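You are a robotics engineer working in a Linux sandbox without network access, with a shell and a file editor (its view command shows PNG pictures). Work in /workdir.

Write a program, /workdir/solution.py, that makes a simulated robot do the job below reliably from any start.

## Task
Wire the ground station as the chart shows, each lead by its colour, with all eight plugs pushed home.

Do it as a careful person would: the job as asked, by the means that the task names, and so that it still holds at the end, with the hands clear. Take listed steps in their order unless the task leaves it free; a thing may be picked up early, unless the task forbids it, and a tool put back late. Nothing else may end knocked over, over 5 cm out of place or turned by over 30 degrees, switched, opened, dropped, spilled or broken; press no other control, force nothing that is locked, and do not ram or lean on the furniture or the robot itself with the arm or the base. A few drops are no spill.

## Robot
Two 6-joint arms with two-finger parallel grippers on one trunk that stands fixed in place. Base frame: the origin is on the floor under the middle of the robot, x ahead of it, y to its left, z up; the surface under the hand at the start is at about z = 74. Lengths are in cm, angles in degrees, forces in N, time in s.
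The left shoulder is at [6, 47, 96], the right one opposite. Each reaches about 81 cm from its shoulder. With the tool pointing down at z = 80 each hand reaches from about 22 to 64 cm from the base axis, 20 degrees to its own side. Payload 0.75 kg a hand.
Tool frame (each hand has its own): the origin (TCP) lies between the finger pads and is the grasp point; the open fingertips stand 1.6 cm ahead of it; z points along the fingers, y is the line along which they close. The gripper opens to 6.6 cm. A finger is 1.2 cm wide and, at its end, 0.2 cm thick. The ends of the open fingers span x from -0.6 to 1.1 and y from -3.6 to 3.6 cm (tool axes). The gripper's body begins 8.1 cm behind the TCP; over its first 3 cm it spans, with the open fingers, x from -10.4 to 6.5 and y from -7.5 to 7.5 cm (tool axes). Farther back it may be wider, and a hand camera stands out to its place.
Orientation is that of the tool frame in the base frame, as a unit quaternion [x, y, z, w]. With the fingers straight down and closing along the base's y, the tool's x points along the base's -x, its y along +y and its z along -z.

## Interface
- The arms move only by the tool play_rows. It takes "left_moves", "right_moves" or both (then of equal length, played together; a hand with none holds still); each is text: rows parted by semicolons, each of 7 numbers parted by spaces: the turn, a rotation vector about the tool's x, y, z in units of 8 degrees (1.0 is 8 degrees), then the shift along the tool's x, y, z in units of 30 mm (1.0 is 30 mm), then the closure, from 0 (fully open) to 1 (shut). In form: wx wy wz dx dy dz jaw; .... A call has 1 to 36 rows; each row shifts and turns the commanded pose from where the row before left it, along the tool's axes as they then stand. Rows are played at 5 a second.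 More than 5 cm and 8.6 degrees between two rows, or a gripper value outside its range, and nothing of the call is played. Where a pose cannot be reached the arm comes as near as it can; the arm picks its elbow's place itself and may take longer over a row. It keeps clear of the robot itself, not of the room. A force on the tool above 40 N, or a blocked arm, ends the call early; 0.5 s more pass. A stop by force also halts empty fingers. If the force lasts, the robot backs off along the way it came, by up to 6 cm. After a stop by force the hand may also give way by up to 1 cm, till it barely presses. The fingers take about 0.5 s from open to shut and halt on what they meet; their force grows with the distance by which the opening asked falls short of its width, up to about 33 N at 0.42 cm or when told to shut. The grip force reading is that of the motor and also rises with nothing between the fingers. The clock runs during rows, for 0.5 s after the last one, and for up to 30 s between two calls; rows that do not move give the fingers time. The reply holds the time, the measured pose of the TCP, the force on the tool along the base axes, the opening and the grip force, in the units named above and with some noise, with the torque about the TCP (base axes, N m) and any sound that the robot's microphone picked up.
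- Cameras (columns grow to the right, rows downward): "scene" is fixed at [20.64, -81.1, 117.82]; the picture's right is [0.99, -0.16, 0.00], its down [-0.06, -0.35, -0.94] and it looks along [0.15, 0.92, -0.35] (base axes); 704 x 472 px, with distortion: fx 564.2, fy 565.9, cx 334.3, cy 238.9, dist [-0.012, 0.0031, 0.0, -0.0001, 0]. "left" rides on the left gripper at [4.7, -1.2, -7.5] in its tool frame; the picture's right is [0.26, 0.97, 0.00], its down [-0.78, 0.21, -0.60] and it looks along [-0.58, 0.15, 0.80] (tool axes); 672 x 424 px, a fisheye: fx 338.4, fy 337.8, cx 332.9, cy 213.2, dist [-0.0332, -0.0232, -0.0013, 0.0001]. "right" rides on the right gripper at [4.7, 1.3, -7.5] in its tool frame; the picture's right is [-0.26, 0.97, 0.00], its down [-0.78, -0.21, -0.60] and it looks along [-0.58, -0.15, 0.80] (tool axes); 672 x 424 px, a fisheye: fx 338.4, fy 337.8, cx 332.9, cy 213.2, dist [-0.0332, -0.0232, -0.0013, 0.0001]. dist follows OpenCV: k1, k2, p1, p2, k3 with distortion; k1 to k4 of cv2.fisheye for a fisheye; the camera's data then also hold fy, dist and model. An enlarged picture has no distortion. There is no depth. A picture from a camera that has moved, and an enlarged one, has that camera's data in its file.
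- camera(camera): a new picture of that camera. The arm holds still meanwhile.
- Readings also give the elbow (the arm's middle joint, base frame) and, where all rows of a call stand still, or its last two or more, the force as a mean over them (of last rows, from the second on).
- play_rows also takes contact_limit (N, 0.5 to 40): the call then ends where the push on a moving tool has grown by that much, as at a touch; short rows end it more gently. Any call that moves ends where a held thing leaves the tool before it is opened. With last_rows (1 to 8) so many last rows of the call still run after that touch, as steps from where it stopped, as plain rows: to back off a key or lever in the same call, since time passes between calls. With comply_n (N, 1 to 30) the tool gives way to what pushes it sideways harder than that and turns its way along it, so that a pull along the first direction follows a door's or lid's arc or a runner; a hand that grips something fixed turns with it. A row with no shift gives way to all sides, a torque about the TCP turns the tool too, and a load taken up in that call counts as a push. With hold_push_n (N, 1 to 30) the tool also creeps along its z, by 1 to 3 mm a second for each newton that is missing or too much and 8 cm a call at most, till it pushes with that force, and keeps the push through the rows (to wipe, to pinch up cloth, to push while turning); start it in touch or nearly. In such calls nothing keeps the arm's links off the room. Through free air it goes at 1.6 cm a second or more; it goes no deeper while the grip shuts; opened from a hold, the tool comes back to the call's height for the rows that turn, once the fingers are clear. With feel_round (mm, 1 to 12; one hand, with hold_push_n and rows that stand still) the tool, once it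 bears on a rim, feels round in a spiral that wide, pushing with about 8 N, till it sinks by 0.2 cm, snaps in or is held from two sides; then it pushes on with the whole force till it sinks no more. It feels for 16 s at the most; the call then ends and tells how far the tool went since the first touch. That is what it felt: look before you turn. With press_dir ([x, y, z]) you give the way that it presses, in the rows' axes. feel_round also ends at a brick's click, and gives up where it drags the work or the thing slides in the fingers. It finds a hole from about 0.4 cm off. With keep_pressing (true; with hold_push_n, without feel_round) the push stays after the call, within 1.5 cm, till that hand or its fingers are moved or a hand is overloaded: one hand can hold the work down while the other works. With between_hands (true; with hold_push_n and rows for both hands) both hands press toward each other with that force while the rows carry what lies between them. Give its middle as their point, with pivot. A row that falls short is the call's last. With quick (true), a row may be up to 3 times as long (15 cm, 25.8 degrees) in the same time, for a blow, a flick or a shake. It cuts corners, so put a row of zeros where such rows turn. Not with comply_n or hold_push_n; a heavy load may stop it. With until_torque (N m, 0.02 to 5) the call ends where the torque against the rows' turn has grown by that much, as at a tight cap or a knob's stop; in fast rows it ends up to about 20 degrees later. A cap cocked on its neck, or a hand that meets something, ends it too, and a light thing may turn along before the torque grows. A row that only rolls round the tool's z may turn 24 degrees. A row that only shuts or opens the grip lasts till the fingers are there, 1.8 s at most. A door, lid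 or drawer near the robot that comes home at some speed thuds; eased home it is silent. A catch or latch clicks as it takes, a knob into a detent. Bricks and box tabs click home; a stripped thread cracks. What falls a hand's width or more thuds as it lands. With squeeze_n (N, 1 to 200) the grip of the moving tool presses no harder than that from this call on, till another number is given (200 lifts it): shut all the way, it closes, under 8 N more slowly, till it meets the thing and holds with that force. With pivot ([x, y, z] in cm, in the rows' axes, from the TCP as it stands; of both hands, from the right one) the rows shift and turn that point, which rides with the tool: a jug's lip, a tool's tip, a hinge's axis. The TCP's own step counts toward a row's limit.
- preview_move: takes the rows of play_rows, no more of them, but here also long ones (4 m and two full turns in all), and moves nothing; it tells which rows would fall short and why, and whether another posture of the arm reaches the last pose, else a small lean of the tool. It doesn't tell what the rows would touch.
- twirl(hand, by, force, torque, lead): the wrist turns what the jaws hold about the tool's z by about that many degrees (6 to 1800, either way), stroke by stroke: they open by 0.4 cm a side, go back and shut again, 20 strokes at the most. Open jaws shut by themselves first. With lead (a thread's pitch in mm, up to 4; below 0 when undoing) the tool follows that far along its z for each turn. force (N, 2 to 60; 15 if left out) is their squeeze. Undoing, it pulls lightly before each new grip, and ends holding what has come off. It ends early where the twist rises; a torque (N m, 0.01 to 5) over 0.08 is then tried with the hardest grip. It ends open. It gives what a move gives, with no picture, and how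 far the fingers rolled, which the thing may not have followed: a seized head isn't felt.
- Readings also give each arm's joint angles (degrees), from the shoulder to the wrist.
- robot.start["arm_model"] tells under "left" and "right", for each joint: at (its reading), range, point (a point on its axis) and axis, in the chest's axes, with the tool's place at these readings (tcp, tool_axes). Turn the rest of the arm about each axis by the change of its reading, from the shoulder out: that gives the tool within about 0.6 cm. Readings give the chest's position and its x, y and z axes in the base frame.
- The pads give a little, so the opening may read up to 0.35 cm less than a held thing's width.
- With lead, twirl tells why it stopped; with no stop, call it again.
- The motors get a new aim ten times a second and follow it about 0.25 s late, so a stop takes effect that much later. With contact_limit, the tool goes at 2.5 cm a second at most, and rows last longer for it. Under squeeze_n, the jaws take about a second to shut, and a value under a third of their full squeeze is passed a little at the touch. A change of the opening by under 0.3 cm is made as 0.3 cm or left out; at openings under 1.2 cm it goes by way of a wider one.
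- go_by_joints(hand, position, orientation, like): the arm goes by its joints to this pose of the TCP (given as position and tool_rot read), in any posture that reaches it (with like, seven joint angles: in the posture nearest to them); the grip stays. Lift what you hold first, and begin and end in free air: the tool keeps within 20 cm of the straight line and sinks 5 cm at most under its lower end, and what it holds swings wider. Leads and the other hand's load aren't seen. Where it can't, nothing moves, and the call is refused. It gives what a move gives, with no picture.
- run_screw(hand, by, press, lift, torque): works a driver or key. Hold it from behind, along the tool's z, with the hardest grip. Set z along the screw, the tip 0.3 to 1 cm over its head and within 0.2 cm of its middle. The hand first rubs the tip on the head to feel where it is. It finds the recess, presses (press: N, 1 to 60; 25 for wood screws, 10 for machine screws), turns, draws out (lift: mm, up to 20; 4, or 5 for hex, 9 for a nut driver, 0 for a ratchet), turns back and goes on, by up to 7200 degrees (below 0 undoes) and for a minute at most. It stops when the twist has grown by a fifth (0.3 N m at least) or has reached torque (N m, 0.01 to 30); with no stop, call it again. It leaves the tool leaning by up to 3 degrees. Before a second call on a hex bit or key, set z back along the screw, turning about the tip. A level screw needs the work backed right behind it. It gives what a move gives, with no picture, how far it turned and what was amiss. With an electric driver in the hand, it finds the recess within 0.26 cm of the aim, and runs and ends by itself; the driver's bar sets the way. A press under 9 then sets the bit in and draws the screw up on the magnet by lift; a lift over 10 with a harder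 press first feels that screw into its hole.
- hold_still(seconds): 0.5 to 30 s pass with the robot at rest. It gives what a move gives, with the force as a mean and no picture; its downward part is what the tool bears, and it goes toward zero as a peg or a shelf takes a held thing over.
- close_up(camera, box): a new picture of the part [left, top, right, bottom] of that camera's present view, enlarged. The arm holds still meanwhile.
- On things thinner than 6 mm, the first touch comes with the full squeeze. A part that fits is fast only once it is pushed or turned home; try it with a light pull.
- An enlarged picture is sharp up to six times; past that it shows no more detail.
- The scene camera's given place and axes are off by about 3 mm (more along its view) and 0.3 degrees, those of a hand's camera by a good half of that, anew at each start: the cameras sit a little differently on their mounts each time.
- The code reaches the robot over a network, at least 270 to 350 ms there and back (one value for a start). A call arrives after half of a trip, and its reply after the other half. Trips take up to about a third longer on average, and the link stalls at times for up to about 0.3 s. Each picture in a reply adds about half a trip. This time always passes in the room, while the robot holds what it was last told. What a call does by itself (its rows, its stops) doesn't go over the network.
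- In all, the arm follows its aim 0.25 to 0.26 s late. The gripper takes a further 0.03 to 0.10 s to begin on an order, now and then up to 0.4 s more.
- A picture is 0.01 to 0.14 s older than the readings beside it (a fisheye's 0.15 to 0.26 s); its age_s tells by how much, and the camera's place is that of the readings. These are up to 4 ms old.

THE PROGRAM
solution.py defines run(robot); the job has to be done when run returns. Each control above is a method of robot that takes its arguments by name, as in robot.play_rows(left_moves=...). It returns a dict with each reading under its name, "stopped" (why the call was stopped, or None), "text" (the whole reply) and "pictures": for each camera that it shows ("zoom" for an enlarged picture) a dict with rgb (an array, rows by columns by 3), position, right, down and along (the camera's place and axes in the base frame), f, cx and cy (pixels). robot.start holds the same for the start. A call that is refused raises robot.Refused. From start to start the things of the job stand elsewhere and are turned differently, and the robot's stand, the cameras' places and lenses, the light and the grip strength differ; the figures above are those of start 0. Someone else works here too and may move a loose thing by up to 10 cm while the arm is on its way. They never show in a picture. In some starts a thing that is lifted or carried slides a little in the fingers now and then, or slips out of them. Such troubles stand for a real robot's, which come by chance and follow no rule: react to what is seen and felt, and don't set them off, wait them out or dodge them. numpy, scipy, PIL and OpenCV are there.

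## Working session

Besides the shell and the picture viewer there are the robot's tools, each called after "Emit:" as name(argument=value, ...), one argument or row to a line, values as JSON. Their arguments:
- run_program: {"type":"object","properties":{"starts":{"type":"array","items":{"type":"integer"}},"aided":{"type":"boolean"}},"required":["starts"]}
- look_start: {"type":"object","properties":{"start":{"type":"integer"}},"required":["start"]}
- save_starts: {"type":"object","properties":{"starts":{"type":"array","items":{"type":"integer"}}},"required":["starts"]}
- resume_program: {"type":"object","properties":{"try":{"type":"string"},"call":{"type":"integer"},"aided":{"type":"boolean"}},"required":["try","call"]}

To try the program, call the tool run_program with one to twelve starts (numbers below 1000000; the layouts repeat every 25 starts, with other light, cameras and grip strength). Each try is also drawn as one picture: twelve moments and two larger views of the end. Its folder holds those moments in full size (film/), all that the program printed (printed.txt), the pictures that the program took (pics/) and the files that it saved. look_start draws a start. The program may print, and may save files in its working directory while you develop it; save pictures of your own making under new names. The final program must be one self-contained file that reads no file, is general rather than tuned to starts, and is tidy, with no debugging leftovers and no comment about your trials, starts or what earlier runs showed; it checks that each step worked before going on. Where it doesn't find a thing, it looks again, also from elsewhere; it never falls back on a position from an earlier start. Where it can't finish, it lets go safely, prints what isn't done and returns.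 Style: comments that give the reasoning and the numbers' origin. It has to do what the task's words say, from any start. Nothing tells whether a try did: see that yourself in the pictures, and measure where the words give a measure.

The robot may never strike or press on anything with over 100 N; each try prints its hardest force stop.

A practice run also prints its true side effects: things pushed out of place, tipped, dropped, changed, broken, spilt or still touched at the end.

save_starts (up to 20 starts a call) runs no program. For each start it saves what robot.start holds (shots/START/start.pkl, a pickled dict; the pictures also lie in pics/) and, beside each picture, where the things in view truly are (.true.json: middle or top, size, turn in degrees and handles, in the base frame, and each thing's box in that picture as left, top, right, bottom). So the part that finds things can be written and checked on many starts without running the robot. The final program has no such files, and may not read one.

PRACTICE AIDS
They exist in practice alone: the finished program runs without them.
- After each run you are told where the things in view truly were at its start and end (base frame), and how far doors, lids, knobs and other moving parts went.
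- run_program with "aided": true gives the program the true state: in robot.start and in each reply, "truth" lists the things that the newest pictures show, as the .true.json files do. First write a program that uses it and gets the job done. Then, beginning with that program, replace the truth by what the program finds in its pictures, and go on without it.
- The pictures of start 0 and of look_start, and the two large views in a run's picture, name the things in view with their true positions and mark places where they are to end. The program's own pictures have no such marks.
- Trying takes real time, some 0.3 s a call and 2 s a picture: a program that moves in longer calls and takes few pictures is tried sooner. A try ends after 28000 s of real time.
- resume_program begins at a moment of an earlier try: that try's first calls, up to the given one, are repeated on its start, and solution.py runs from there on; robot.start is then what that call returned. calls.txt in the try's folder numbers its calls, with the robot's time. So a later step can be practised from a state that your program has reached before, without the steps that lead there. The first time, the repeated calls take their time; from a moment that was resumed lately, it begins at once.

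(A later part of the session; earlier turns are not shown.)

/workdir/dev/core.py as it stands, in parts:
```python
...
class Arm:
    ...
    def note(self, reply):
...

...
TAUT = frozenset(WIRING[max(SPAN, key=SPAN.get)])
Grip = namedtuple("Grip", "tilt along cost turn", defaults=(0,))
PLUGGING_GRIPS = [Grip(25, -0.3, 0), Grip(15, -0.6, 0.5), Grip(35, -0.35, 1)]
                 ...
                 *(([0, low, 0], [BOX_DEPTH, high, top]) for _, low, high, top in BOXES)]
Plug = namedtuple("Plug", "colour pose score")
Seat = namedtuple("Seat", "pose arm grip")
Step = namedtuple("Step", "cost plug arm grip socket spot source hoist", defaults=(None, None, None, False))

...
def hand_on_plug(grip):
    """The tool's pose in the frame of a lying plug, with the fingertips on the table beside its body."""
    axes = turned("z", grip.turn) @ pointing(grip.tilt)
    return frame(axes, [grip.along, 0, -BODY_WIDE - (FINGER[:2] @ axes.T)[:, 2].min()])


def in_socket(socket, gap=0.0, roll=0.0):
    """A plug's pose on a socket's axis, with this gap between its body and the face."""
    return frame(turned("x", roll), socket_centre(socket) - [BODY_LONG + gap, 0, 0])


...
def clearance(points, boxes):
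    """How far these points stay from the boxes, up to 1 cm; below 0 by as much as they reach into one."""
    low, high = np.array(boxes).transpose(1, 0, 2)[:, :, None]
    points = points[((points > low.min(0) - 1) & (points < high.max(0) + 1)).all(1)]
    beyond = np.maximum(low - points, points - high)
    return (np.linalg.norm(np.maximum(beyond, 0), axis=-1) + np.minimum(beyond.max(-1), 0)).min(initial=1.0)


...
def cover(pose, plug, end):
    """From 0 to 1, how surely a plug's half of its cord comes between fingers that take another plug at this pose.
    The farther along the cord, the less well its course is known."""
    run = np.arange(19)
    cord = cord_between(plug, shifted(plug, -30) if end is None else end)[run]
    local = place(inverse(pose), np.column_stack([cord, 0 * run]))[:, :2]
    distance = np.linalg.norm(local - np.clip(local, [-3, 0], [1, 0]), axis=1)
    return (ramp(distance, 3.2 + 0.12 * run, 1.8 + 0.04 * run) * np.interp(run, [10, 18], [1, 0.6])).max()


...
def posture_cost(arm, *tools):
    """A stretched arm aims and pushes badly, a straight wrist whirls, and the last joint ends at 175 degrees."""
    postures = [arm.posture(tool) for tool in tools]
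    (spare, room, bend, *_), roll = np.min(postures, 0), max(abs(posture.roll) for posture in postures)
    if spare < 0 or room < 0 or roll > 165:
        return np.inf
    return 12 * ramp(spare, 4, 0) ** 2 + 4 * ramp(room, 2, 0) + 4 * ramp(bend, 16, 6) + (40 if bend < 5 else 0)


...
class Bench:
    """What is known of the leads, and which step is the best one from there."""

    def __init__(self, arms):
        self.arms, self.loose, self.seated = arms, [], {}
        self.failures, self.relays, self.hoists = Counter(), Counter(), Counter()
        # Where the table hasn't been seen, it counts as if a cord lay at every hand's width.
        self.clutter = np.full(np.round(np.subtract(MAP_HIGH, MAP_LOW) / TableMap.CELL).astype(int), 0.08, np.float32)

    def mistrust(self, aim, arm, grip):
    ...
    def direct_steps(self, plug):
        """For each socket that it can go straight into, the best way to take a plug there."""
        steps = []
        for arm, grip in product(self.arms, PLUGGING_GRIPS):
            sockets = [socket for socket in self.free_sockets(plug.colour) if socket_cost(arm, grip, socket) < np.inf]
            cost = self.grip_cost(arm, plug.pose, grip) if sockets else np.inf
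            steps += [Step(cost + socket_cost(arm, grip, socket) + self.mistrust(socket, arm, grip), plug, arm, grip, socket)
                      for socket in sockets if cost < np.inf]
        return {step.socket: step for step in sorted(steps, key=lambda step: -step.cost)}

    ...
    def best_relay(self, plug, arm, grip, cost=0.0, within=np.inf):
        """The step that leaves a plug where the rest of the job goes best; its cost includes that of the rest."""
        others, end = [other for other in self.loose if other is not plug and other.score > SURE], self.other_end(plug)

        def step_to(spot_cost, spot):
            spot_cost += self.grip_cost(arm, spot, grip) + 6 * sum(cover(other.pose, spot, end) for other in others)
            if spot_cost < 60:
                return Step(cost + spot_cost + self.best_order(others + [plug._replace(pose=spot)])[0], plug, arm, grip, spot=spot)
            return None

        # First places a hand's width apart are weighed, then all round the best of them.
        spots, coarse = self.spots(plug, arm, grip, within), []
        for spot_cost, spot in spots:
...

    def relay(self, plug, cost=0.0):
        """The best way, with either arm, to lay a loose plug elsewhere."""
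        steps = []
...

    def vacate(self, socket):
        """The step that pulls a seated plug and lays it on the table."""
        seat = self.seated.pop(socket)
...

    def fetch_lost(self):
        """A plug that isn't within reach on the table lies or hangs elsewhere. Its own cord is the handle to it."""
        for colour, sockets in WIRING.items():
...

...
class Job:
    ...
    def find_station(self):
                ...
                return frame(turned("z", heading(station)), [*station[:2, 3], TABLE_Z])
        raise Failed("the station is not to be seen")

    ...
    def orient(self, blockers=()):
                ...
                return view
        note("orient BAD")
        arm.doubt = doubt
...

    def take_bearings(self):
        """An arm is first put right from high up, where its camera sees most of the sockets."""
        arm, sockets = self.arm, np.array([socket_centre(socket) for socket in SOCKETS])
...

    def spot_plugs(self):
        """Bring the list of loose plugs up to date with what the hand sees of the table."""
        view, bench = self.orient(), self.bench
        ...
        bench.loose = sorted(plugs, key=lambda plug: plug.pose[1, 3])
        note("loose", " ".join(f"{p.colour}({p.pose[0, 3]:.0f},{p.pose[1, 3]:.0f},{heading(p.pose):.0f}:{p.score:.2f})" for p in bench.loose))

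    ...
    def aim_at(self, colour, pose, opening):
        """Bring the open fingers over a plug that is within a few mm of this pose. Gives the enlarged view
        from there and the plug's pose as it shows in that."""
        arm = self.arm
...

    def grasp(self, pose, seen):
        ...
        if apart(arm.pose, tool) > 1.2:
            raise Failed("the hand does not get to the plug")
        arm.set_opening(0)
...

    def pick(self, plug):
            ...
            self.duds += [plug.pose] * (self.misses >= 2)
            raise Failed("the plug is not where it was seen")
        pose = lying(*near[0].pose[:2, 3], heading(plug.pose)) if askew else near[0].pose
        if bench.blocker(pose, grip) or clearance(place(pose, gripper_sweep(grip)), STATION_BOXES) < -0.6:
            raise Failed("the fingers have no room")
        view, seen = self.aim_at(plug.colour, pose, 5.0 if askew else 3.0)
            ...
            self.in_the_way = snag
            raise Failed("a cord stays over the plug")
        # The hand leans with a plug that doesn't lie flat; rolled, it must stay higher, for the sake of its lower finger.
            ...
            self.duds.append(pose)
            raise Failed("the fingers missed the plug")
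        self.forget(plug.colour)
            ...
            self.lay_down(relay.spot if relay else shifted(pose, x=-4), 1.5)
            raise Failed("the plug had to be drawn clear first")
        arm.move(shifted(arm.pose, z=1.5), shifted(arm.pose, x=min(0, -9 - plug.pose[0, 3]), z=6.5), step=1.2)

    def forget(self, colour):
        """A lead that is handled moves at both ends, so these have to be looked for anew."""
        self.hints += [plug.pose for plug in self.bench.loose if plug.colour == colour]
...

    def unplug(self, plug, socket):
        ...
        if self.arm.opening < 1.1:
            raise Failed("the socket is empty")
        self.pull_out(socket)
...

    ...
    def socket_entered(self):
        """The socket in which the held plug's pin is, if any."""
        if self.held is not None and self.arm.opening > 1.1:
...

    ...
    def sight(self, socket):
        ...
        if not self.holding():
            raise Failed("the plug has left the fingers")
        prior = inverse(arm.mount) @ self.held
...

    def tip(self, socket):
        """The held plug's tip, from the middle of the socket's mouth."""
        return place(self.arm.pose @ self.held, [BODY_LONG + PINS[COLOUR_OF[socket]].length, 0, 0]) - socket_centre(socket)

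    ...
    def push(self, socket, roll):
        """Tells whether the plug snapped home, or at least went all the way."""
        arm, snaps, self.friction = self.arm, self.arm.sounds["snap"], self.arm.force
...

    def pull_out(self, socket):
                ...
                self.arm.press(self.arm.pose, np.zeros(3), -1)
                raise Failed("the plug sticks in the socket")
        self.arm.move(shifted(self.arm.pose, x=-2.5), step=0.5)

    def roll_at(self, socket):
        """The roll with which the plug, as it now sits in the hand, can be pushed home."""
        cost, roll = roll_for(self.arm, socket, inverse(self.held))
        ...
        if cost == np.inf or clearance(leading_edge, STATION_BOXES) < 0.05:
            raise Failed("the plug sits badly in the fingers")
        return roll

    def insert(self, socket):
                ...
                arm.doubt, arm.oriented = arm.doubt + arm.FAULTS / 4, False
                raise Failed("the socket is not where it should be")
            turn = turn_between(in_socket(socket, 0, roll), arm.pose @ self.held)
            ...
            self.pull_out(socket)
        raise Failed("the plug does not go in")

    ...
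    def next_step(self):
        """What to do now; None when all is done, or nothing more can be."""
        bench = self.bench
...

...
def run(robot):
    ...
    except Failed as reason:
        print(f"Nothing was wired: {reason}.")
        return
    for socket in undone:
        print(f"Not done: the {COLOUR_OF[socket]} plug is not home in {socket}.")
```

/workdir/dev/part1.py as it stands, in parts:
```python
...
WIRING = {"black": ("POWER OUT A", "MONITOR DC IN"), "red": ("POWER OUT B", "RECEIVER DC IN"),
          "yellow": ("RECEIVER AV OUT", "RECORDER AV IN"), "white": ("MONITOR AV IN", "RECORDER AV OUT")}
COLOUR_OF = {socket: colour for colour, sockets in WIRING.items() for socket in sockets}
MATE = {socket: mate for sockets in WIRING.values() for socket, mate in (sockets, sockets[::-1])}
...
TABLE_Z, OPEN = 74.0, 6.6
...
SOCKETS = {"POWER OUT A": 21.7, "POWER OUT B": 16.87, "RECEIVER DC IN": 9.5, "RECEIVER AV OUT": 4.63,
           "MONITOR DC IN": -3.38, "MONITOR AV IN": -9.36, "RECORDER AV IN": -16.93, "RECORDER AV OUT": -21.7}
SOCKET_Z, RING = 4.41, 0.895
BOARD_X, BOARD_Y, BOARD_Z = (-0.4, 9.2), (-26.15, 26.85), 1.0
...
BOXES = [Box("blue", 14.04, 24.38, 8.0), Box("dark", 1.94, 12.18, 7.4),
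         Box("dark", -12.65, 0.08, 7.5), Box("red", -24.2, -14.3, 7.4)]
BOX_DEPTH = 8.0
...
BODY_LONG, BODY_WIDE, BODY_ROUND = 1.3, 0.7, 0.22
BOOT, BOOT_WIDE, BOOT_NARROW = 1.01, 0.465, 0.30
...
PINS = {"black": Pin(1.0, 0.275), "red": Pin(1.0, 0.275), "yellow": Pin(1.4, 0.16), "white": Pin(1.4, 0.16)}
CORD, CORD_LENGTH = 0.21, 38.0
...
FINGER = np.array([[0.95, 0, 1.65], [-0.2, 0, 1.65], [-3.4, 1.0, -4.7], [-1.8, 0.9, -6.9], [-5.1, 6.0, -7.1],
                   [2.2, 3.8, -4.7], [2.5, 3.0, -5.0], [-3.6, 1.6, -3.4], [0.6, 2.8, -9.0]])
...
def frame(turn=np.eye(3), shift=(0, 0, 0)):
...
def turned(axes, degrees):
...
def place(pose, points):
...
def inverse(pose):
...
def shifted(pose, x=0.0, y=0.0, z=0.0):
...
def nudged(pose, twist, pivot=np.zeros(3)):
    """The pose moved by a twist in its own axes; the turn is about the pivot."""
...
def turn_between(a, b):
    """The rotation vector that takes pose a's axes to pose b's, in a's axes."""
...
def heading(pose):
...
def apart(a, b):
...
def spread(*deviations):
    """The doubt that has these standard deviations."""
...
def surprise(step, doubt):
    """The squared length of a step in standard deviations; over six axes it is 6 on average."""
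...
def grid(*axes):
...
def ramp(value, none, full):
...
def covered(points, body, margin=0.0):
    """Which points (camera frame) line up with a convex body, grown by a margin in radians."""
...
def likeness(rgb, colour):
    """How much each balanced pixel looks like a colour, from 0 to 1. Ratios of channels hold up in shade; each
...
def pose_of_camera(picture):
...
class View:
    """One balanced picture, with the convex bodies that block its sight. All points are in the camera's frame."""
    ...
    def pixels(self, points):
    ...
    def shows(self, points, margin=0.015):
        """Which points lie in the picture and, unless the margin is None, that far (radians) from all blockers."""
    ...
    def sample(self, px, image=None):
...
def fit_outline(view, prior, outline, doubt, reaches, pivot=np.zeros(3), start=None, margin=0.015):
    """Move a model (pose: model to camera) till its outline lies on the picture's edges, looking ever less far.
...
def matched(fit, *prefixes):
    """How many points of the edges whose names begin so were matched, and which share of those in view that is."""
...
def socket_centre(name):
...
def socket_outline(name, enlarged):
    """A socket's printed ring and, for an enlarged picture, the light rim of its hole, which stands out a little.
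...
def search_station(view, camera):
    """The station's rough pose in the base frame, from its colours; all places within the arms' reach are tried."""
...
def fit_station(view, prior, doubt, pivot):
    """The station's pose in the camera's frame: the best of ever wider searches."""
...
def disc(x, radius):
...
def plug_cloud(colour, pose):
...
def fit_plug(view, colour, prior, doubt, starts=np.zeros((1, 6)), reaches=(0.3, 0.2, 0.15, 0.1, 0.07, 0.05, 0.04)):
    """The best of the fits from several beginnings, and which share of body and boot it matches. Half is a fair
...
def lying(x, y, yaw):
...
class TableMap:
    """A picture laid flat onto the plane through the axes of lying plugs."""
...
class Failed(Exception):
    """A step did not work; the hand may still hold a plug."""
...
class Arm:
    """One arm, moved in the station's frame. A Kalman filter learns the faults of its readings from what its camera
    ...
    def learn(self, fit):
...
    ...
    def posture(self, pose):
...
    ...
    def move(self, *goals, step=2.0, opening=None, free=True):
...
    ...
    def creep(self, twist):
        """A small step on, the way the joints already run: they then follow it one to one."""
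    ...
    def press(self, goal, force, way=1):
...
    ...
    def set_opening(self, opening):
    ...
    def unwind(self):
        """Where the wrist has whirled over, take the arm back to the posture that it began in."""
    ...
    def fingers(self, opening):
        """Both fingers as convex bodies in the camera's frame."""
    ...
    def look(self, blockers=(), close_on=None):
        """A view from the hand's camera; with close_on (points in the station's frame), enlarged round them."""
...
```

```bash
        A degree counts as the 0.35 cm that it makes over the hand's length."""
        joints, weights = joints.copy(), np.array([1, 1, 1, 0.35, 0.35, 0.35])
        for _ in range(40):
            tool, twists = self.forward(joints)
            miss, twists = weights * twist_between(tool, aim), weights[:, None] * twists
            if np.linalg.norm(miss) < 0.05:
                break
            change = twists.T @ np.linalg.solve(twists @ twists.T + 2e-4 * np.eye(6), miss)
            joints[self.JOINTS] += change * min(1, 20 / np.abs(change).max())
            joints = np.clip(joints, *self.model["range"].T)
        return joints

    def effects(self, joints):
        """As columns, the tool's twist for a unit of each fault."""
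        tool, twists = self.forward(joints)
        axes, tcp = tool[:3, :3], tool[:3, 3]
        return np.hstack([twists, np.eye(6, 3), turning(np.eye(3), np.zeros(3), tcp),
                          np.eye(6, 3) @ axes, turning(axes.T, (tool @ self.mount)[:3, 3], tcp)])

    @property
    def error(self):
        return self.effects(self.joints) @ self.faults

    @property
    def pose(self):
        return twisted(self.read, self.error)

    @property
    def camera(self):
        return self.pose @ self.mount

    @property
    def pose_doubt(self):
        effects = self.effects(self.joints)
        return effects @ self.doubt @ effects.T

    def learn(self, fit):
        """Take in a fit of the station, made with pose_doubt about the TCP. Its step is minus the hand's."""
        before = self.pose_doubt
        gain = self.doubt @ self.effects(self.joints).T @ np.linalg.inv(before)
        self.faults = self.faults - gain @ fit.step
        self.doubt = self.doubt - gain @ (before - fit.doubt) @ gain.T
        self.oriented = True

    def posture(self, pose):
        """How the arm would stand with its tool at this pose; upper arm and forearm are taken as equally long."""
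        to_wrist = place(pose, [0, 0, -self.HAND]) - self.shoulder
        distance = np.linalg.norm(to_wrist)
        dip = np.arccos(min(1, distance / 2 / self.FOREARM)) - np.arcsin(to_wrist[2] / distance)
        below_forearm = np.array([*-np.sin(dip) * unit(to_wrist[:2]), -np.cos(dip)])
        bearing, hand = np.degrees(np.arctan2([to_wrist[1], -pose[0, 1]], [to_wrist[0], pose[1, 1]]))
        ahead = (place(pose, [0, 0, -8]) - self.chest[:3, 3]) @ self.chest[:3, 0]
        return Posture(self.REACH - distance, ahead - self.STAND if pose[2, 3] < 12 else np.inf,
                       np.degrees(np.arcsin(below_forearm @ pose[:3, 2])), bearing, (hand - bearing + 180) % 360 - 180)

    # ------------------------------------------------------------ moving
    def ask(self, control, **arguments):
        try:
            return control(**arguments)
        except self.robot.Refused as refusal:
            self.command, self.lag = self.read, np.zeros(3)
            raise Failed(str(refusal)) from refusal

    def play(self, rows):
        for first in range(0, len(rows), 36):
            text = ";".join(" ".join(f"{value:.5f}" for value in row) for row in rows[first:first + 36])
            reply = self.ask(self.robot.play_rows, **{f"{self.side}_moves": text})
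            self.take_readings(reply)
            if reply["stopped"]:
                self.command, self.lag = self.read, np.zeros(3)
                raise Failed(reply["stopped"])

    def still(self, count):
        return [[0, 0, 0, 0, 0, 0, self.closure]] * count

    def rows_to(self, command, step):
        rows, self.command = rows_between(self.command, command, self.closure, step), command
        return rows

    def lead(self, joints):
        """The twist by which the command lies ahead of the tool while the big joints trail by their lag."""
        return self.forward(joints)[1][:, :3] @ self.lag

    def big_joints(self, joints, twist):
        """How far the three big joints turn for this twist of the tool."""
        return np.linalg.lstsq(self.forward(joints)[1], twist, rcond=None)[0][:3]

    def move(self, *goals, step=2.0, opening=None, free=True):
        """Take the tool through the goals; free tells that it touches nothing at the last one. Each big joint
        trails its command by its friction, so the command leads it by that much in the way it is to go."""
        if opening is not None:
            self.closure = 1 - opening / OPEN
        now, then = self.posture(self.read), self.posture(goals[0])
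        swing = then.bearing + then.roll - now.bearing - now.roll
        if abs(swing) > 120:
            # The shortest turn might be the wrong way round for the last joint.
            midway = frame(turned("z", swing / 2) @ self.read[:3, :3], (self.read[:3, 3] + goals[0][:3, 3]) / 2)
            goals = (midway, *goals)
        rows, at, joints = [], self.read, self.joints
        for goal in goals:
            before, joints = joints, self.solve(twisted(goal, -self.error), joints)
            aim = twisted(goal, -self.effects(joints) @ self.faults)
            travel = self.big_joints(joints, twist_between(at, aim))
            self.lag = np.where(np.abs(travel) > 0.08, self.LAG * np.sign(travel), self.lag)
            rows += self.rows_to(twisted(at, self.lead(before)), 2.0)
            rows += self.rows_to(twisted(aim, self.lead(joints)), step)
            at = aim
        self.play(rows + self.still(1))
        if free or apart(self.read, at) > 1.5:
            # The command can't be read back; where a joint has just run freely, it is known to lie one lag ahead.
            reckoned = self.big_joints(self.joints, twist_between(self.read, self.command))
            self.lag = np.where(np.abs(travel) > 0.25, self.lag, np.clip(reckoned, -self.LAG, self.LAG))
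            self.command = twisted(self.read, self.lead(self.joints))

    def creep(self, twist):
        """A small step on, the way the joints already run: they then follow it one to one."""
        before = self.read
        self.play(self.rows_to(twisted(self.command, twist), 0.25) + self.still(1))
        if twist_between(before, self.read)[0] > twist[0] / 2:
            self.command = twisted(self.read, self.lead(self.joints))

    def press(self, goal, force, way=1):
        """Command the pose from which the soft joints, giving way to this force, come to rest at the goal as they
        run forward (way 1) or backward (-1) along x. Aimed straight ahead, they would bend the plug aside."""
        tool, twists = self.forward(self.joints)
        self.lag = self.LAG * np.clip(self.big_joints(self.joints, [way, 0, 0, 0, 0, 0]) / 0.3, -1, 1)
        torques, aims = np.degrees(force @ twists[:3]) / 100, self.joints.copy()
        aims[self.JOINTS] += torques / self.STIFFNESS + [*self.lag, 0, 0, 0]
        command = twisted(twisted(goal, -self.error), twist_between(tool, self.forward(aims)[0]))
        self.play(self.rows_to(command, 0.5) + self.still(2))

    def set_opening(self, opening):
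        # Five rows last a second: the fingers may begin half a second late and take as long to shut.
        self.closure = 1 - opening / OPEN
        self.play(self.still(5))

    def unwind(self):
        """Where the wrist has whirled over, take the arm back to the posture that it began in."""
        if abs(self.joints[4]) > 100:
            note("UNWIND")
            home = [list(self.robot.start[f"{self.side}_{key}"]) for key in ("position", "tool_rot", "joint angles")]
            with suppress(self.robot.Refused):
                reply = self.robot.go_by_joints(hand=self.side, position=home[0], orientation=home[1], like=home[2])
                self.take_readings(reply)
                self.command, self.lag = self.read, np.zeros(3)

    # ------------------------------------------------------------ looking
    def fingers(self, opening):
        """Both fingers as convex bodies in the camera's frame."""
        return [place(inverse(self.mount), (FINGER + [0, opening / 2, 0]) * [1, side, 1]) for side in (1, -1)]

    def look(self, blockers=(), close_on=None):
        """A view from the hand's camera; with close_on (points in the station's frame), enlarged round them."""
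        self.doubt = self.doubt + self.DRIFT
        to_camera = inverse(self.camera)
        blockers = self.fingers(self.opening) + [place(to_camera, body) for body in blockers]
        if close_on is None:
            view = View(self.ask(self.robot.camera, camera=self.side)["pictures"][self.side], blockers)
            self.gain = view.gain
            return view
        px, size = self.lens.pixels(place(to_camera, close_on)), np.array(self.lens.rgb.shape[1::-1])
        # A box of 112 pixels is the sixfold enlargement, beyond which no more detail comes.
        half = np.clip(np.ptp(px, axis=0).max() / 2 + 15, 56, 150)
        middle = np.clip((px.min(0) + px.max(0)) / 2, half, size - half)
        box = [int(value) for value in (*(middle - half), *(middle + half))]
        return View(self.ask(self.robot.close_up, camera=self.side, box=box)["pictures"]["zoom"], blockers, self.gain)
E
grep -n "\.reply\|\.note(\|fit_plug\|TableMap(\|MAP_LOW\|station_outline" dev/mock.py dev/dbg.py dev/t_plan.py dev/t_det.py dev/t_map.py dev/t_st3.py dev/fake.py | cut -c1-170; cat dev/mock.py
```

```text
dev/mock.py:25:            if random.random()<0.3:return s.reply(heard='snap')
dev/mock.py:26:        if random.random()<trouble/10:setattr(s,h,P);return s.reply(stopped='mock stop',heard='pop')
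dev/mock.py:27:        return s.reply()
dev/mock.py:28:    def camera(s,camera):return s.reply(pictures={camera:s.start['pictures'][camera]})
dev/mock.py:29:    def close_up(s,camera,box):return s.reply(pictures={'zoom':s.start['pictures'][camera]})
dev/mock.py:33:    r.m=m;init=m.Job.__init__;sp=m.Job.spot_plugs;fp=m.Job.fit_plug;co=m.Job.carry_out;ca=m.Job.cord_across;world=[]
dev/mock.py:53:    m.Job.__init__,m.Job.spot_plugs,m.Job.fit_plug,m.Job.carry_out,m.Job.cord_across=init2,sp2,fp2,co2,ca2
dev/dbg.py:41:            if extra:s.m.note('TEXT',' | '.join(extra)[:300])
dev/dbg.py:76:    fp=m.Job.fit_plug
dev/dbg.py:82:    m.Job.fit_plug=fp2
dev/t_det.py:16:        cam=m.inverse(best['pose']);t=m.TableMap(v,cam,m.MAP_LOW,m.MAP_HIGH)
dev/t_map.py:12:        cam=m.inverse(best['pose']);t=m.TableMap(v,cam,m.MAP_LOW,m.MAP_HIGH)
dev/t_map.py:14:        i,j=((np.array([x,y])-m.MAP_LOW)/0.1).astype(int);sl=np.s_[max(0,i-70):i+50,j-60:j+60]
"""kinematic mock with stale pictures and random troubles: catches plain errors"""
import sys,os,pickle,json,random;sys.path.insert(0,'/workdir/dev')
import dbg,numpy as np,cv2
from scipy.spatial.transform import Rotation
n=int(sys.argv[1]);trouble=float(sys.argv[2]);random.seed(n)
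os.makedirs(f'/tmp/mock{n}',exist_ok=True);os.chdir(f'/tmp/mock{n}')
class R:
    class Refused(Exception):pass
    def __init__(s):
        s.start=pickle.load(open(f'/workdir/shots/{n}/start.pkl','rb'));s.now={k:v for k,v in s.start.items() if k not in('pictures','arm_model')};s.job=None;s.push=0
    def reply(s,**k):return {**s.now,'stopped':None,'text':'','pictures':{},**k}
    def play_rows(s,**k):
        (name,text),=k.items();h=name.split('_')[0];m=s.m
        P=m.frame(Rotation.from_quat(s.now[h+'_tool_rot']).as_matrix(),s.now[h+'_position'])
        s.before=P;P=getattr(s,h,P)
        for row in text.split(';'):
            r=np.array(row.split(),float);assert np.linalg.norm(r[:3])*8<8.6 and np.linalg.norm(r[3:6])*3<5 and 0<=r[6]<=1,r
            P=P@m.frame(m.rotation(r[:3]*8),r[3:6]*3)
        arm=[a for a in s.job.arms if a.side==h][0];setattr(s,h,P)
        j=arm.solve(arm.base@P,arm.joints);P=m.inverse(arm.base)@m.twisted(arm.base@P,-arm.forward(j)[1][:,:3]@arm.lag)
        s.now.update({h+'_tool_rot':Rotation.from_matrix(P[:3,:3]).as_quat(),h+'_position':P[:3,3],h+'_joint angles':list(j),h+'_width':max(1.28,6.6*(1-r[6]))})
        caller=[f.name for f in __import__('traceback').extract_stack()]
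        if 'push' in caller and 'strain' in caller:
            Q=m.inverse(arm.base)@m.shifted(arm.base@s.before,x=0.3);s.now.update({h+'_tool_rot':Rotation.from_matrix(Q[:3,:3]).as_quat(),h+'_position':Q[:3,3]})
            if random.random()<0.3:return s.reply(heard='snap')
        if random.random()<trouble/10:setattr(s,h,P);return s.reply(stopped='mock stop',heard='pop')
        return s.reply()
    def camera(s,camera):return s.reply(pictures={camera:s.start['pictures'][camera]})
    def close_up(s,camera,box):return s.reply(pictures={'zoom':s.start['pictures'][camera]})
    def go_by_joints(s,**k):raise s.Refused('mock')
r=R()
def entry(m,spy):
    r.m=m;init=m.Job.__init__;sp=m.Job.spot_plugs;fp=m.Job.fit_plug;co=m.Job.carry_out;ca=m.Job.cord_across;world=[]
    def init2(job,robot):
        init(job,robot);r.job=job
        T=[t for t in json.load(open(f'/workdir/shots/{n}/pics/000_scene.true.json'))['things'] if 'plug' in t['name']]
        for t,c in zip(T,['red']*2+['black']*2+['yellow']*2+['white']*2):
            P=job.arms[0].base@m.frame(m.turned('z',t['yaw']+90),t['centre']);world.append(m.Plug(c,m.lying(*P[:2,3],m.heading(P)),1))
    def sp2(job):
        sp(job);job.bench.loose=[]
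        for c in m.WIRING:job.bench.loose+=[p._replace() for p in world if p.colour==c][:len(job.bench.free_sockets(c))]
        if trouble and len(job.bench.seated)>=3 and not job.bench.hoists:job.bench.loose=job.bench.loose[1:]
    def fp2(job,view,colour,prior,doubt,*a,**k):
        f,_=fp(job,view,colour,prior,doubt);return f._replace(pose=prior,step=np.eye(6)[0]*(-0.6 if random.random()<trouble else 0)),0.9
    def co2(job,step):
        co(job,step)
        if not step.source:
            p=min([p for p in world if p.colour==step.plug.colour],key=lambda p:m.apart(p.pose,step.plug.pose));world[:]=[q for q in world if q is not p]+[p]
        else:p=[p for p in world if p.colour==step.plug.colour][-1]
        if step.spot is not None:world[:]=[p._replace(pose=step.spot)]+[q for q in world if q is not p]
    def ca2(job,*a):
        ca(job,*a);return random.choice(list(job.bench.seated)) if job.bench.seated and random.random()<trouble else None
    m.Job.__init__,m.Job.spot_plugs,m.Job.fit_plug,m.Job.carry_out,m.Job.cord_across=init2,sp2,fp2,co2,ca2
    m.Arm.learn=lambda a,f:setattr(a,'oriented',True);si=m.Job.sight
    m.Job.sight=lambda j,s:(si(j,s),setattr(j.arm,'oriented',True),random.random()>2*trouble)[2]
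    m.run(spy)
dbg.run(r,entry,keep=True)
os.system('grep -E "=====|FAILED|END|HOIST" log.txt | cut -c1-100|tail -%s; grep -A40 Traceback log.txt | tail -12'%(sys.argv[3] if sys.argv[3:] else 3))
```

```bash
cd /workdir; cat > dev/part2.py <<'E'


# ---------------------------------------------------------------- grips, room and cords
# Costs are on one scale: 1 is a small drawback, RELAY is the trouble of laying a plug elsewhere first, BURIAL that of
# getting one out from under a seated cord, and CRAMPED that of a grip for which the fingers have to push things aside.
RELAY, BURIAL, CRAMPED = 12, 20, 30

# A grip: by how much the fingers lean toward the pin, where along the body the TCP is, its cost, and whether the hand
# is turned about. A plug can be pushed home only if the fingers lean forward, which keeps the gripper off the boxes,
# and if the tips stay behind the body's front. The other grips just move a plug that lies awkwardly.
Grip = namedtuple("Grip", "tilt along cost turn", defaults=(0,))
PLUGGING_GRIPS = [Grip(25, -0.3, 0), Grip(15, -0.6, 0.5), Grip(35, -0.35, 1)]
GRIPS = PLUGGING_GRIPS + [Grip(0, 0.3, 2), Grip(-25, 0.6, 4), Grip(0, -0.3, 5, 180)]

# What the hands keep out of, as pairs of corners: the board, the aerials and chart behind, and the boxes.
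STATION_BOXES = [([BOARD_X[0], BOARD_Y[0], -9], [BOARD_X[1], BOARD_Y[1], BOARD_Z]),
                 ([4, BOARD_Y[0], 0], [30, BOARD_Y[1], 11]),
                 *(([0, box.right, 0], [BOX_DEPTH, box.left, box.top]) for box in BOXES)]

# How far apart each lead's sockets are. The lead with the widest span has the least slack.
SPAN = {colour: abs(SOCKETS[a] - SOCKETS[b]) for colour, (a, b) in WIRING.items()}
TAUT = frozenset(WIRING[max(SPAN, key=SPAN.get)])

# A plug in plain view matches its stencil by 0.75 to 1; a knot of cord or a patch of shade by 0.6 at most.
SURE, POSSIBLE = 0.68, 0.45

Plug = namedtuple("Plug", "colour pose score")
Seat = namedtuple("Seat", "pose arm grip")
# A step takes a plug from the table, or from the socket source, either into a socket or to a spot on the table.
Step = namedtuple("Step", "cost plug arm grip socket spot source hoist", defaults=(None, None, None, False))


def backed(tool, distance):
    return tool @ frame(shift=[0, 0, -distance])


def pointing(tilt):
    """The tool's axes with the fingers down and leaning forward by tilt."""
    return turned("y", 180 - tilt)


@cache
def hand_on_plug(grip):
    """The tool's pose in the frame of a lying plug, with the fingertips on the table beside its body."""
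    axes = turned("z", grip.turn) @ pointing(grip.tilt)
    return frame(axes, [grip.along, 0, -BODY_WIDE - (FINGER[:2] @ axes.T)[:, 2].min()])


def lean_of(plug):
    """The pitch and roll with which a hand should follow a loose plug. A slight lean is within the fit's noise, and
    the pads square up a slight roll; with more than this the gripper would come too near the table."""
    _, pitch, roll = Rotation.from_matrix(plug[:3, :3]).as_euler("ZYX", degrees=True)
    lean = np.array([pitch, (roll + 45) % 90 - 45])
    return np.clip(lean, [-10, -20], 20) * (np.abs(lean) > [8, 15])


def in_socket(socket, gap=0.0, roll=0.0):
    """A plug's pose on a socket's axis, with this gap between its body and the face."""
    return frame(turned("x", roll), socket_centre(socket) - [BODY_LONG + gap, 0, 0])


def plug_box(socket):
    """The room that a seated plug takes up, with its boot and the stiff first bit of cord."""
    return socket_centre(socket) - [4.5, 0.8, 0.8], socket_centre(socket) + 0.8


@cache
def gripper_sweep(grip):
    """Points of the gripper, 3 cm open, on its way down to a plug, in the plug's frame. The extent of its body is
    that of the robot's description."""
    finger = np.vstack([np.linspace(a, b, 8) for a, b in combinations(FINGER, 2)]) + [0, 1.5, 0]
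    body = grid(np.linspace(-10.4, 6.5, 10), np.linspace(-7.5, 7.5, 9), [-8.1])
    gripper = np.vstack([finger, finger * [1, -1, 1], body])
    return np.vstack([place(backed(hand_on_plug(grip), back), gripper) for back in (0, 2, 4)])


def clearance(points, boxes):
    """How far these points stay from the boxes, up to 1 cm; below 0 by as much as they reach into one."""
    low, high = np.array(boxes).transpose(1, 0, 2)[:, :, None]
    points = points[((points > low.min(0) - 1) & (points < high.max(0) + 1)).all(1)]
    beyond = np.maximum(low - points, points - high)
    return (np.linalg.norm(np.maximum(beyond, 0), axis=-1) + np.minimum(beyond.max(-1), 0)).min(initial=1.0)


def hits_station(pose, grip):
    """Whether this grip on a lying plug would be more than a brush with the station, which the soft arm allows."""
    return clearance(place(pose, gripper_sweep(grip)), STATION_BOXES) < -0.6


def cord_between(a, b):
    """Where a cord will run, seen from above, in steps of 1 cm. It is stiff enough to leave both plugs straight
    backward, so it is taken as the Bezier curve that does so and has its length."""
    t = np.linspace(0, 1, 41)[:, None]
    for bulge in range(30, 0, -2):
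        p, q = place(a, [[-BODY_LONG - BOOT - back, 0, 0] for back in (0, bulge)])[:, :2]
        r, s = place(b, [[-BODY_LONG - BOOT - back, 0, 0] for back in (bulge, 0)])[:, :2]
        points = (1 - t) ** 3 * p + 3 * (1 - t) ** 2 * t * q + 3 * (1 - t) * t ** 2 * r + t ** 3 * s
        run = np.cumsum(np.linalg.norm(np.diff(points, axis=0, prepend=points[:1]), axis=1))
        if run[-1] < CORD_LENGTH:
            break
    return np.stack([np.interp(np.arange(CORD_LENGTH), run, part) for part in points.T], 1)


def cover(pose, plug, end):
    """From 0 to 1, how surely a plug's half of its cord comes between fingers that take another plug at this pose.
    The open fingers need 1.8 cm to each side; the farther along the cord, the less well its course is known."""
    run = np.arange(CORD_LENGTH / 2, dtype=int)
    cord = cord_between(plug, shifted(plug, -30) if end is None else end)[run]
    local = place(inverse(pose), np.column_stack([cord, 0 * run]))[:, :2]
    distance = np.linalg.norm(local - np.clip(local, [-3, 0], [1, 0]), axis=1)
    return (ramp(distance, 3.2 + 0.12 * run, 1.8 + 0.04 * run) * np.interp(run, [10, 18], [1, 0.6])).max()


def hindrance(pose, socket, end):
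    """From 0 to 1, how much a plug in this socket, with its cord running to the pose end, bars a lying plug."""
    room = clearance(place(pose, gripper_sweep(PLUGGING_GRIPS[0])), [plug_box(socket)])
    return max(cover(pose, in_socket(socket), end), ramp(room, 1.0, 0.3))


def under_taut_cord(pose):
    """What is added to that where the taut lead is in at both ends. Its cord then runs low, some 11 cm before the
    face, and has no slack to give when it is caught; it also sweeps over the table on its way there."""
    low, high = sorted(SOCKETS[socket] for socket in TAUT)
    return (low - 5 < pose[1, 3] < high + 5) * (0.15 + 0.25 * ramp(pose[0, 3], -9, -13))


def in_sight(view, camera, places):
    """At which of these places a plug would be wholly in view, and ten pixels wide or more."""
    local = place(inverse(camera), places[:, None] + grid([-2.5, 0, 2], [-1.5, 1.5], [0]))
    return view.shows(local).all(1) & (np.linalg.norm(local[:, 0], axis=1) < min(44, 2 * camera[2, 3]))


def posture_cost(arm, *tools):
    """A stretched arm aims and pushes badly, a straight wrist whirls, and the last joint ends at 175 degrees."""
    postures = [arm.posture(tool) for tool in tools]
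    spare, room, bend, *_ = np.min(postures, 0)
    if spare < 0 or room < 0 or max(abs(posture.roll) for posture in postures) > 165:
        return np.inf
    return 12 * ramp(spare, 4, 0) ** 2 + 4 * ramp(room, 2, 0) + 4 * ramp(bend, 16, 6) + (40 if bend < 5 else 0)


def roll_for(arm, socket, tool_on_plug):
    """The pins are round, so a hand may reach farther by rolling a plug toward its own shoulder.
    Gives the cost of the best roll, and that roll."""
    def cost(roll):
        return abs(roll) / 6 + posture_cost(arm, *(in_socket(socket, gap, roll) @ tool_on_plug for gap in (0, 4)))
    return min((cost(roll), roll) for roll in -arm.sign * np.arange(0, 26, 2.5))


@cache
def socket_cost(arm, grip, socket):
    return roll_for(arm, socket, hand_on_plug(grip))[0]


def cheapest(steps):
    return min(filter(None, steps), key=lambda step: step.cost, default=None)


# ---------------------------------------------------------------- what to do next
class Bench:
    """What is known of the leads, and which step is the best one from there."""

    def __init__(self, arms):
        self.arms, self.loose, self.seated = arms, [], {}
        self.failures, self.relays, self.hoists = Counter(), Counter(), Counter()
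        # How much of each cell is not bare table. What hasn't been seen counts as if a cord lay every 5 cm.
        self.clutter = np.full(np.round((TableMap.HIGH - TableMap.LOW) / TableMap.CELL).astype(int), 0.08, np.float32)

    def free_sockets(self, colour):
        return [socket for socket in WIRING[colour] if socket not in self.seated]

    def other_end(self, plug):
        loose = [other.pose for other in self.loose if other.colour == plug.colour and other is not plug]
        seated = [self.seated[socket].pose for socket in WIRING[plug.colour] if socket in self.seated]
        return next(iter(loose + seated), None)

    def mistrust(self, aim, arm, grip):
        """After a failure another grip is tried first, and after some more the other arm."""
        return 3 * self.failures[aim, arm, grip] + 2 * sum(self.failures[aim, arm, other] for other in GRIPS)

    def grip_cost(self, arm, pose, grip):
        """The cost of taking or leaving a lying plug so; infinite where it can't be done."""
        tool = pose @ hand_on_plug(grip)
        cost = grip.cost + posture_cost(arm, tool, backed(tool, 7))
        if cost == np.inf:
            return cost
        room = clearance(place(pose, gripper_sweep(grip)), STATION_BOXES + [plug_box(socket) for socket in self.seated])
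        if room < 0 and hits_station(pose, grip):
            return np.inf
        return cost + 6 * ramp(room, 0.8, 0.1) + CRAMPED * (room < 0.1)

    def blocker(self, pose, grip):
        """The socket, if any, whose plug leaves the fingers no room to take a lying plug so."""
        sweep = place(pose, gripper_sweep(grip))
        return next((socket for socket in self.seated if clearance(sweep, [plug_box(socket)]) < 0.05), None)

    def within_reach(self):
        return [plug for plug in self.loose
                if any(self.grip_cost(arm, plug.pose, grip) < np.inf for grip, arm in product(GRIPS, self.arms))]

    def direct_steps(self, plug):
        """For each socket that it can go straight into, the best way to take a plug there."""
        steps = []
        for arm, grip in product(self.arms, PLUGGING_GRIPS):
            sockets = [socket for socket in self.free_sockets(plug.colour) if socket_cost(arm, grip, socket) < np.inf]
            if sockets and (taking := self.grip_cost(arm, plug.pose, grip)) < np.inf:
                for socket in sockets:
                    cost = taking + socket_cost(arm, grip, socket) + self.mistrust(socket, arm, grip)
                    steps.append(Step(cost, plug, arm, grip, socket))
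        return {step.socket: step for step in sorted(steps, key=lambda step: -step.cost)}

    def best_order(self, plugs):
        """Seated cords arch over the table, and a plug under one can't be taken out, so all orders of seating these
        plugs are weighed. Gives the best one's cost, its first plug, the direct step for that if there is one, and
        how much each plug is barred before and after that step."""
        direct = [self.direct_steps(plug) for plug in plugs]

        def loose_end(colour, left):
            return min((k for k in left if plugs[k].colour == colour), default=None)

        @cache
        def barred_by(k, socket, end, both_in):
            far_end = in_socket(MATE[socket]) if both_in else None if end is None else plugs[end].pose
            return hindrance(plugs[k].pose, socket, far_end)

        def barred(k, filled, left):
            return (TAUT <= filled) * under_taut_cord(plugs[k].pose) + sum(
                barred_by(k, socket, loose_end(COLOUR_OF[socket], left), MATE[socket] in filled) for socket in filled)

        @cache
        def step_cost(k, socket, end):
            cost = min(direct[k][socket].cost if socket in direct[k] else np.inf, RELAY)
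            if end is not None:
                # Ends that change sides put a loop into the cord, and from two thirds of its length on it drags.
                aside = plugs[k].pose[1, 3] - plugs[end].pose[1, 3]
                cost += 3 * (aside * (SOCKETS[socket] - SOCKETS[MATE[socket]]) < 0)
                cost += 0.5 * max(0, apart(in_socket(socket), plugs[end].pose) - 26)
            return cost

        @cache
        def rest(filled, left):
            # A lead with one end in lies less surely than one with both.
            half_done = 0.3 * sum(MATE[socket] not in filled for socket in filled)
            return min(((half_done + BURIAL * barred(k, filled, left) + rest(filled | {socket}, left - {k})[0]
                         + step_cost(k, socket, loose_end(plugs[k].colour, left - {k})), k, socket)
                        for k in left for socket in WIRING[plugs[k].colour] if socket not in filled),
                       default=(0, None, None))

        filled, left = frozenset(self.seated), frozenset(range(len(plugs)))
        cost, first, socket = rest(filled, left)
        before = [barred(k, filled, left) for k in range(len(plugs))]
        after = [0 if k == first else barred(k, filled | {socket}, left - {first}) for k in range(len(plugs))]
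        return cost, first, direct[first].get(socket), before, after

    def crowding(self, x, y):
        """The cost of a place for what lies within 2.5 cm round it; a single cord there costs about 3."""
        row, column = (([x, y] - TableMap.LOW) / TableMap.CELL).astype(int)
        return 40 * self.clutter[row - 25:row + 25, column - 22:column + 23].mean()

    def spots(self, plug, arm, grip, within):
        """The places at which this arm could leave the plug, as (cost, pose), best first. It is left pointing at the
        station, unless the grip leans backward and can only turn it half the way."""
        others, end = [other for other in self.loose if other is not plug], self.other_end(plug)
        spots = []
        for x, y, yaw in grid(np.arange(-21, -6, 2), np.arange(-30, 30, 1.5), [0] if grip.tilt >= 0 else [-80, 80]):
            spot = lying(x, y, yaw)
            cost = self.crowding(x, y) + posture_cost(arm, spot @ hand_on_plug(grip)) + 0.05 * apart(spot, plug.pose)
            cost += RELAY * ramp(min((apart(spot, other.pose) for other in others), default=np.inf), 6, 2)
            # The farther from the sockets, the less sure is where the cords will come to lie.
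            cost += 0.3 * max(0, -11 - x)
            # A cord that is laid across another is dragged along when that one is spread out to its sockets.
            # One that is laid across its own other end drags that along at once.
            crossed = [other for other in others if (plug.pose[1, 3] - other.pose[1, 3]) * (y - other.pose[1, 3]) < 0]
            cost += sum(RELAY if other.colour == plug.colour else SPAN[other.colour] / 4 for other in crossed)
            # The cord has to reach, with its bends.
            span = 0 if end is None else apart(spot, end)
            if cost < np.inf and 4 < apart(spot, plug.pose) < within and span < CORD_LENGTH - 7:
                spots.append((cost + 0.5 * max(0, span - 24), spot))
        return sorted(spots, key=lambda spot: spot[0])

    def best_relay(self, plug, arm, grip, cost=0.0, within=np.inf):
        """The step that leaves a plug where the rest of the job goes best; its cost includes that of the rest."""
        others, end = [other for other in self.loose if other is not plug and other.score > SURE], self.other_end(plug)

        def step_to(spot_cost, spot):
            spot_cost += self.grip_cost(arm, spot, grip) + 6 * sum(cover(other.pose, spot, end) for other in others)
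            if spot_cost >= 2 * CRAMPED:
                return None
            rest = self.best_order(others + [plug._replace(pose=spot)])[0]
            return Step(cost + spot_cost + rest, plug, arm, grip, spot=spot)

        # First places a plug's length apart are weighed, then all round the best of them.
        spots, coarse = self.spots(plug, arm, grip, within), []
        for spot_cost, spot in spots:
            if len(coarse) < 30 and all(apart(spot, other) > 3.5 for _, other in coarse):
                coarse.append((spot_cost, spot))
        best = cheapest(starmap(step_to, coarse))
        return best and cheapest(step_to(spot_cost, spot) for spot_cost, spot in spots if apart(spot, best.spot) < 3.5)

    def relay(self, plug, cost=0.0):
        """The best way, with either arm, to lay a loose plug elsewhere."""
        steps = []
        for arm in self.arms:
            taking, grip = min((self.grip_cost(arm, plug.pose, grip) + self.mistrust(plug.colour, arm, grip), grip)
                               for grip in GRIPS)
            if taking < np.inf:
                steps.append(self.best_relay(plug, arm, grip, cost + taking))
        return cheapest(steps)

    def vacate(self, socket):
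        """The step that pulls a seated plug and lays it on the table."""
        seat = self.seated.pop(socket)
        step = self.best_relay(Plug(COLOUR_OF[socket], seat.pose, 1), seat.arm, seat.grip)
        self.seated[socket] = seat
        return step and step._replace(source=socket)

    def fetch_lost(self):
        """A plug that isn't within reach on the table lies or hangs elsewhere. Its own cord is the handle to it."""
        for colour, sockets in WIRING.items():
            loose = [plug for plug in self.within_reach() if plug.colour == colour]
            seated = self.seated.keys() & sockets
            if len(loose) + len(seated) == 1 and self.hoists[colour] < 4:
                self.hoists[colour] += 1
                if step := self.relay(*loose) if loose else self.vacate(*seated):
                    return step._replace(hoist=True)
        return None

    def choose(self):
        """The first step of the best order, or one that first takes a plug out of harm's way, if that pays."""
        plugs = self.within_reach()
        if not plugs:
            return None
        plugs = [plug for plug in plugs if plug.score > SURE] or [max(plugs, key=lambda plug: plug.score)]
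        total, first, direct, before, after = self.best_order(plugs)
        threatened = [k for k in range(len(plugs)) if after[k] > before[k] + 0.25]
        note("order", round(total, 1), plugs[first].colour, round(plugs[first].pose[1, 3]), direct and (direct.socket, round(direct.cost, 1)), np.round(before, 1), np.round(after, 1))
        if direct and direct.cost < RELAY and not threatened:
            return direct
        # Each carry may hook cords into each other, so it has to pay, and a second one of the same lead more so.
        relay = cheapest(self.relay(plugs[k], BURIAL * before[k] + 2 + 4 * self.relays[plugs[k].colour])
                         for k in (first, *threatened))
        note("relay", relay and round(relay.cost, 1))
        return relay if not direct or relay and relay.cost < total + max(0, direct.cost - RELAY) else direct


# ---------------------------------------------------------------- the job
class Job:
    """Carries the steps out, with one arm at a time while the other waits aside."""
    # The 1.4 cm body reads 1.3 between the yielding pads; less is a miss, more is a cord or the body's diagonal.
    NARROW, WIDE = 1.1, 1.5
    # A seated plug's gap to the face is seen to about 0.06 cm; one that hasn't snapped in stands off by 0.35 or more.
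    HOME_GAP = 0.2
    # A pin whose tip is this far behind the face has got past the socket's rim.
    ENTERED = 0.25
    # Where a loose plug may be looked for.
    PLACES = grid(np.arange(-26, -1, 2), np.arange(-40, 41, 2), [BODY_WIDE])

    def __init__(self, robot):
        self.robot = robot
        station = self.find_station()
        self.arms = [Arm(robot, side, station) for side in ("right", "left")]
        self.bench = Bench(self.arms)
        # The arm at work, its step, and the pose of the plug in its hand (in the tool's frame).
        self.arm, self.step, self.held = None, None, None
        # The force that is read while the arm runs freely, and how many steps in a row have failed.
        self.friction, self.misses = np.zeros(3), 0
        # Poses at which a plug is likely, and those at which one was seen but none could be taken.
        self.hints, self.duds = [], []
        # Sockets whose plug has yet to be looked at, one whose plug has to make way, and cords met over each colour.
        self.unchecked, self.in_the_way, self.snags = [], None, Counter()
        # Poses from which a hand overlooks the table and the station, each with the places that it shows.
        poses = [frame(pointing(0), at) for at in grid([-24, -19, -14, -10], np.arange(-30, 31, 6), [24])]
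        self.lookouts = [(arm, pose, in_sight(arm.lens, pose @ arm.mount, self.PLACES))
                         for arm, pose in product(self.arms, poses)
                         if arm.posture(pose).spare > 0 and arm.posture(pose).bend > 10]

    def park(self, arm):
        """High up on its own side, a hand is clear of the leads and of the other arm."""
        arm.move(arm.base @ frame(pointing(0), [30, 36 * arm.sign, TABLE_Z + 26]), step=2.8)

    def use(self, arm):
        if arm is not self.arm:
            self.park(next(other for other in self.arms if other is not arm))
            self.arm = arm

    # ------------------------------------------------------------ finding the station
    def station_pictures(self):
        yield self.robot.start["pictures"]["scene"]
        for camera in ("scene", "right", "left"):
            yield self.robot.camera(camera=camera)["pictures"][camera]

    def find_station(self):
        """The station's pose in the base frame, from the first picture that matches it over a good part."""
        for picture in self.station_pictures():
            view, camera = View(picture), pose_of_camera(picture)
            prior = inverse(camera) @ search_station(view, camera)
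            if view.fisheye is None:
                # Here the doubt is the search's grid; for a hand's camera it is the hand's own pose.
                fit = fit_station(view, prior, spread(1.5, 1.5, 0.5, 0.3, 0.3, 3), np.zeros(3))
            else:
                fit = fit_station(view, prior, spread(1, 1, 1, 4, 4, 4), inverse(prior)[:3, 3])
            station, (count, share) = camera @ fit.pose, matched(fit)
            note("station", station[:3, 3], round(heading(station), 1), matched(fit, "ring"), matched(fit, "board", "box"))
            if count >= 60 and share > 0.5:
                return frame(turned("z", heading(station)), [*station[:2, 3], TABLE_Z])
        raise Failed("the station is not to be seen")

    def orient(self, blockers=()):
        """Take a whole picture and put the arm's readings right by the station in it. That takes a third of a
        ring and as much of the board; with less in view the arm goes on by what it has learnt so far."""
        arm, blockers = self.arm, list(blockers)
        for socket, seat in self.bench.seated.items():
            blockers += plug_cloud(COLOUR_OF[socket], seat.pose)
        view = arm.look(blockers)
        doubt = arm.doubt
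        # A poor match may mean that the arm is farther off than was thought.
        for more_doubt, share in ((0, 0.75), (arm.FAULTS / 8, 0.6)):
            arm.doubt = doubt + more_doubt
            fit = fit_station(view, inverse(arm.camera), arm.pose_doubt, arm.pose[:3, 3])
            rings, board = matched(fit, "ring"), matched(fit, "board")
            note("orient", share, np.round([*rings, *board], 2), fit.step, round(surprise(fit.step, arm.pose_doubt), 1), "sd", np.sqrt(np.diag(fit.doubt)))
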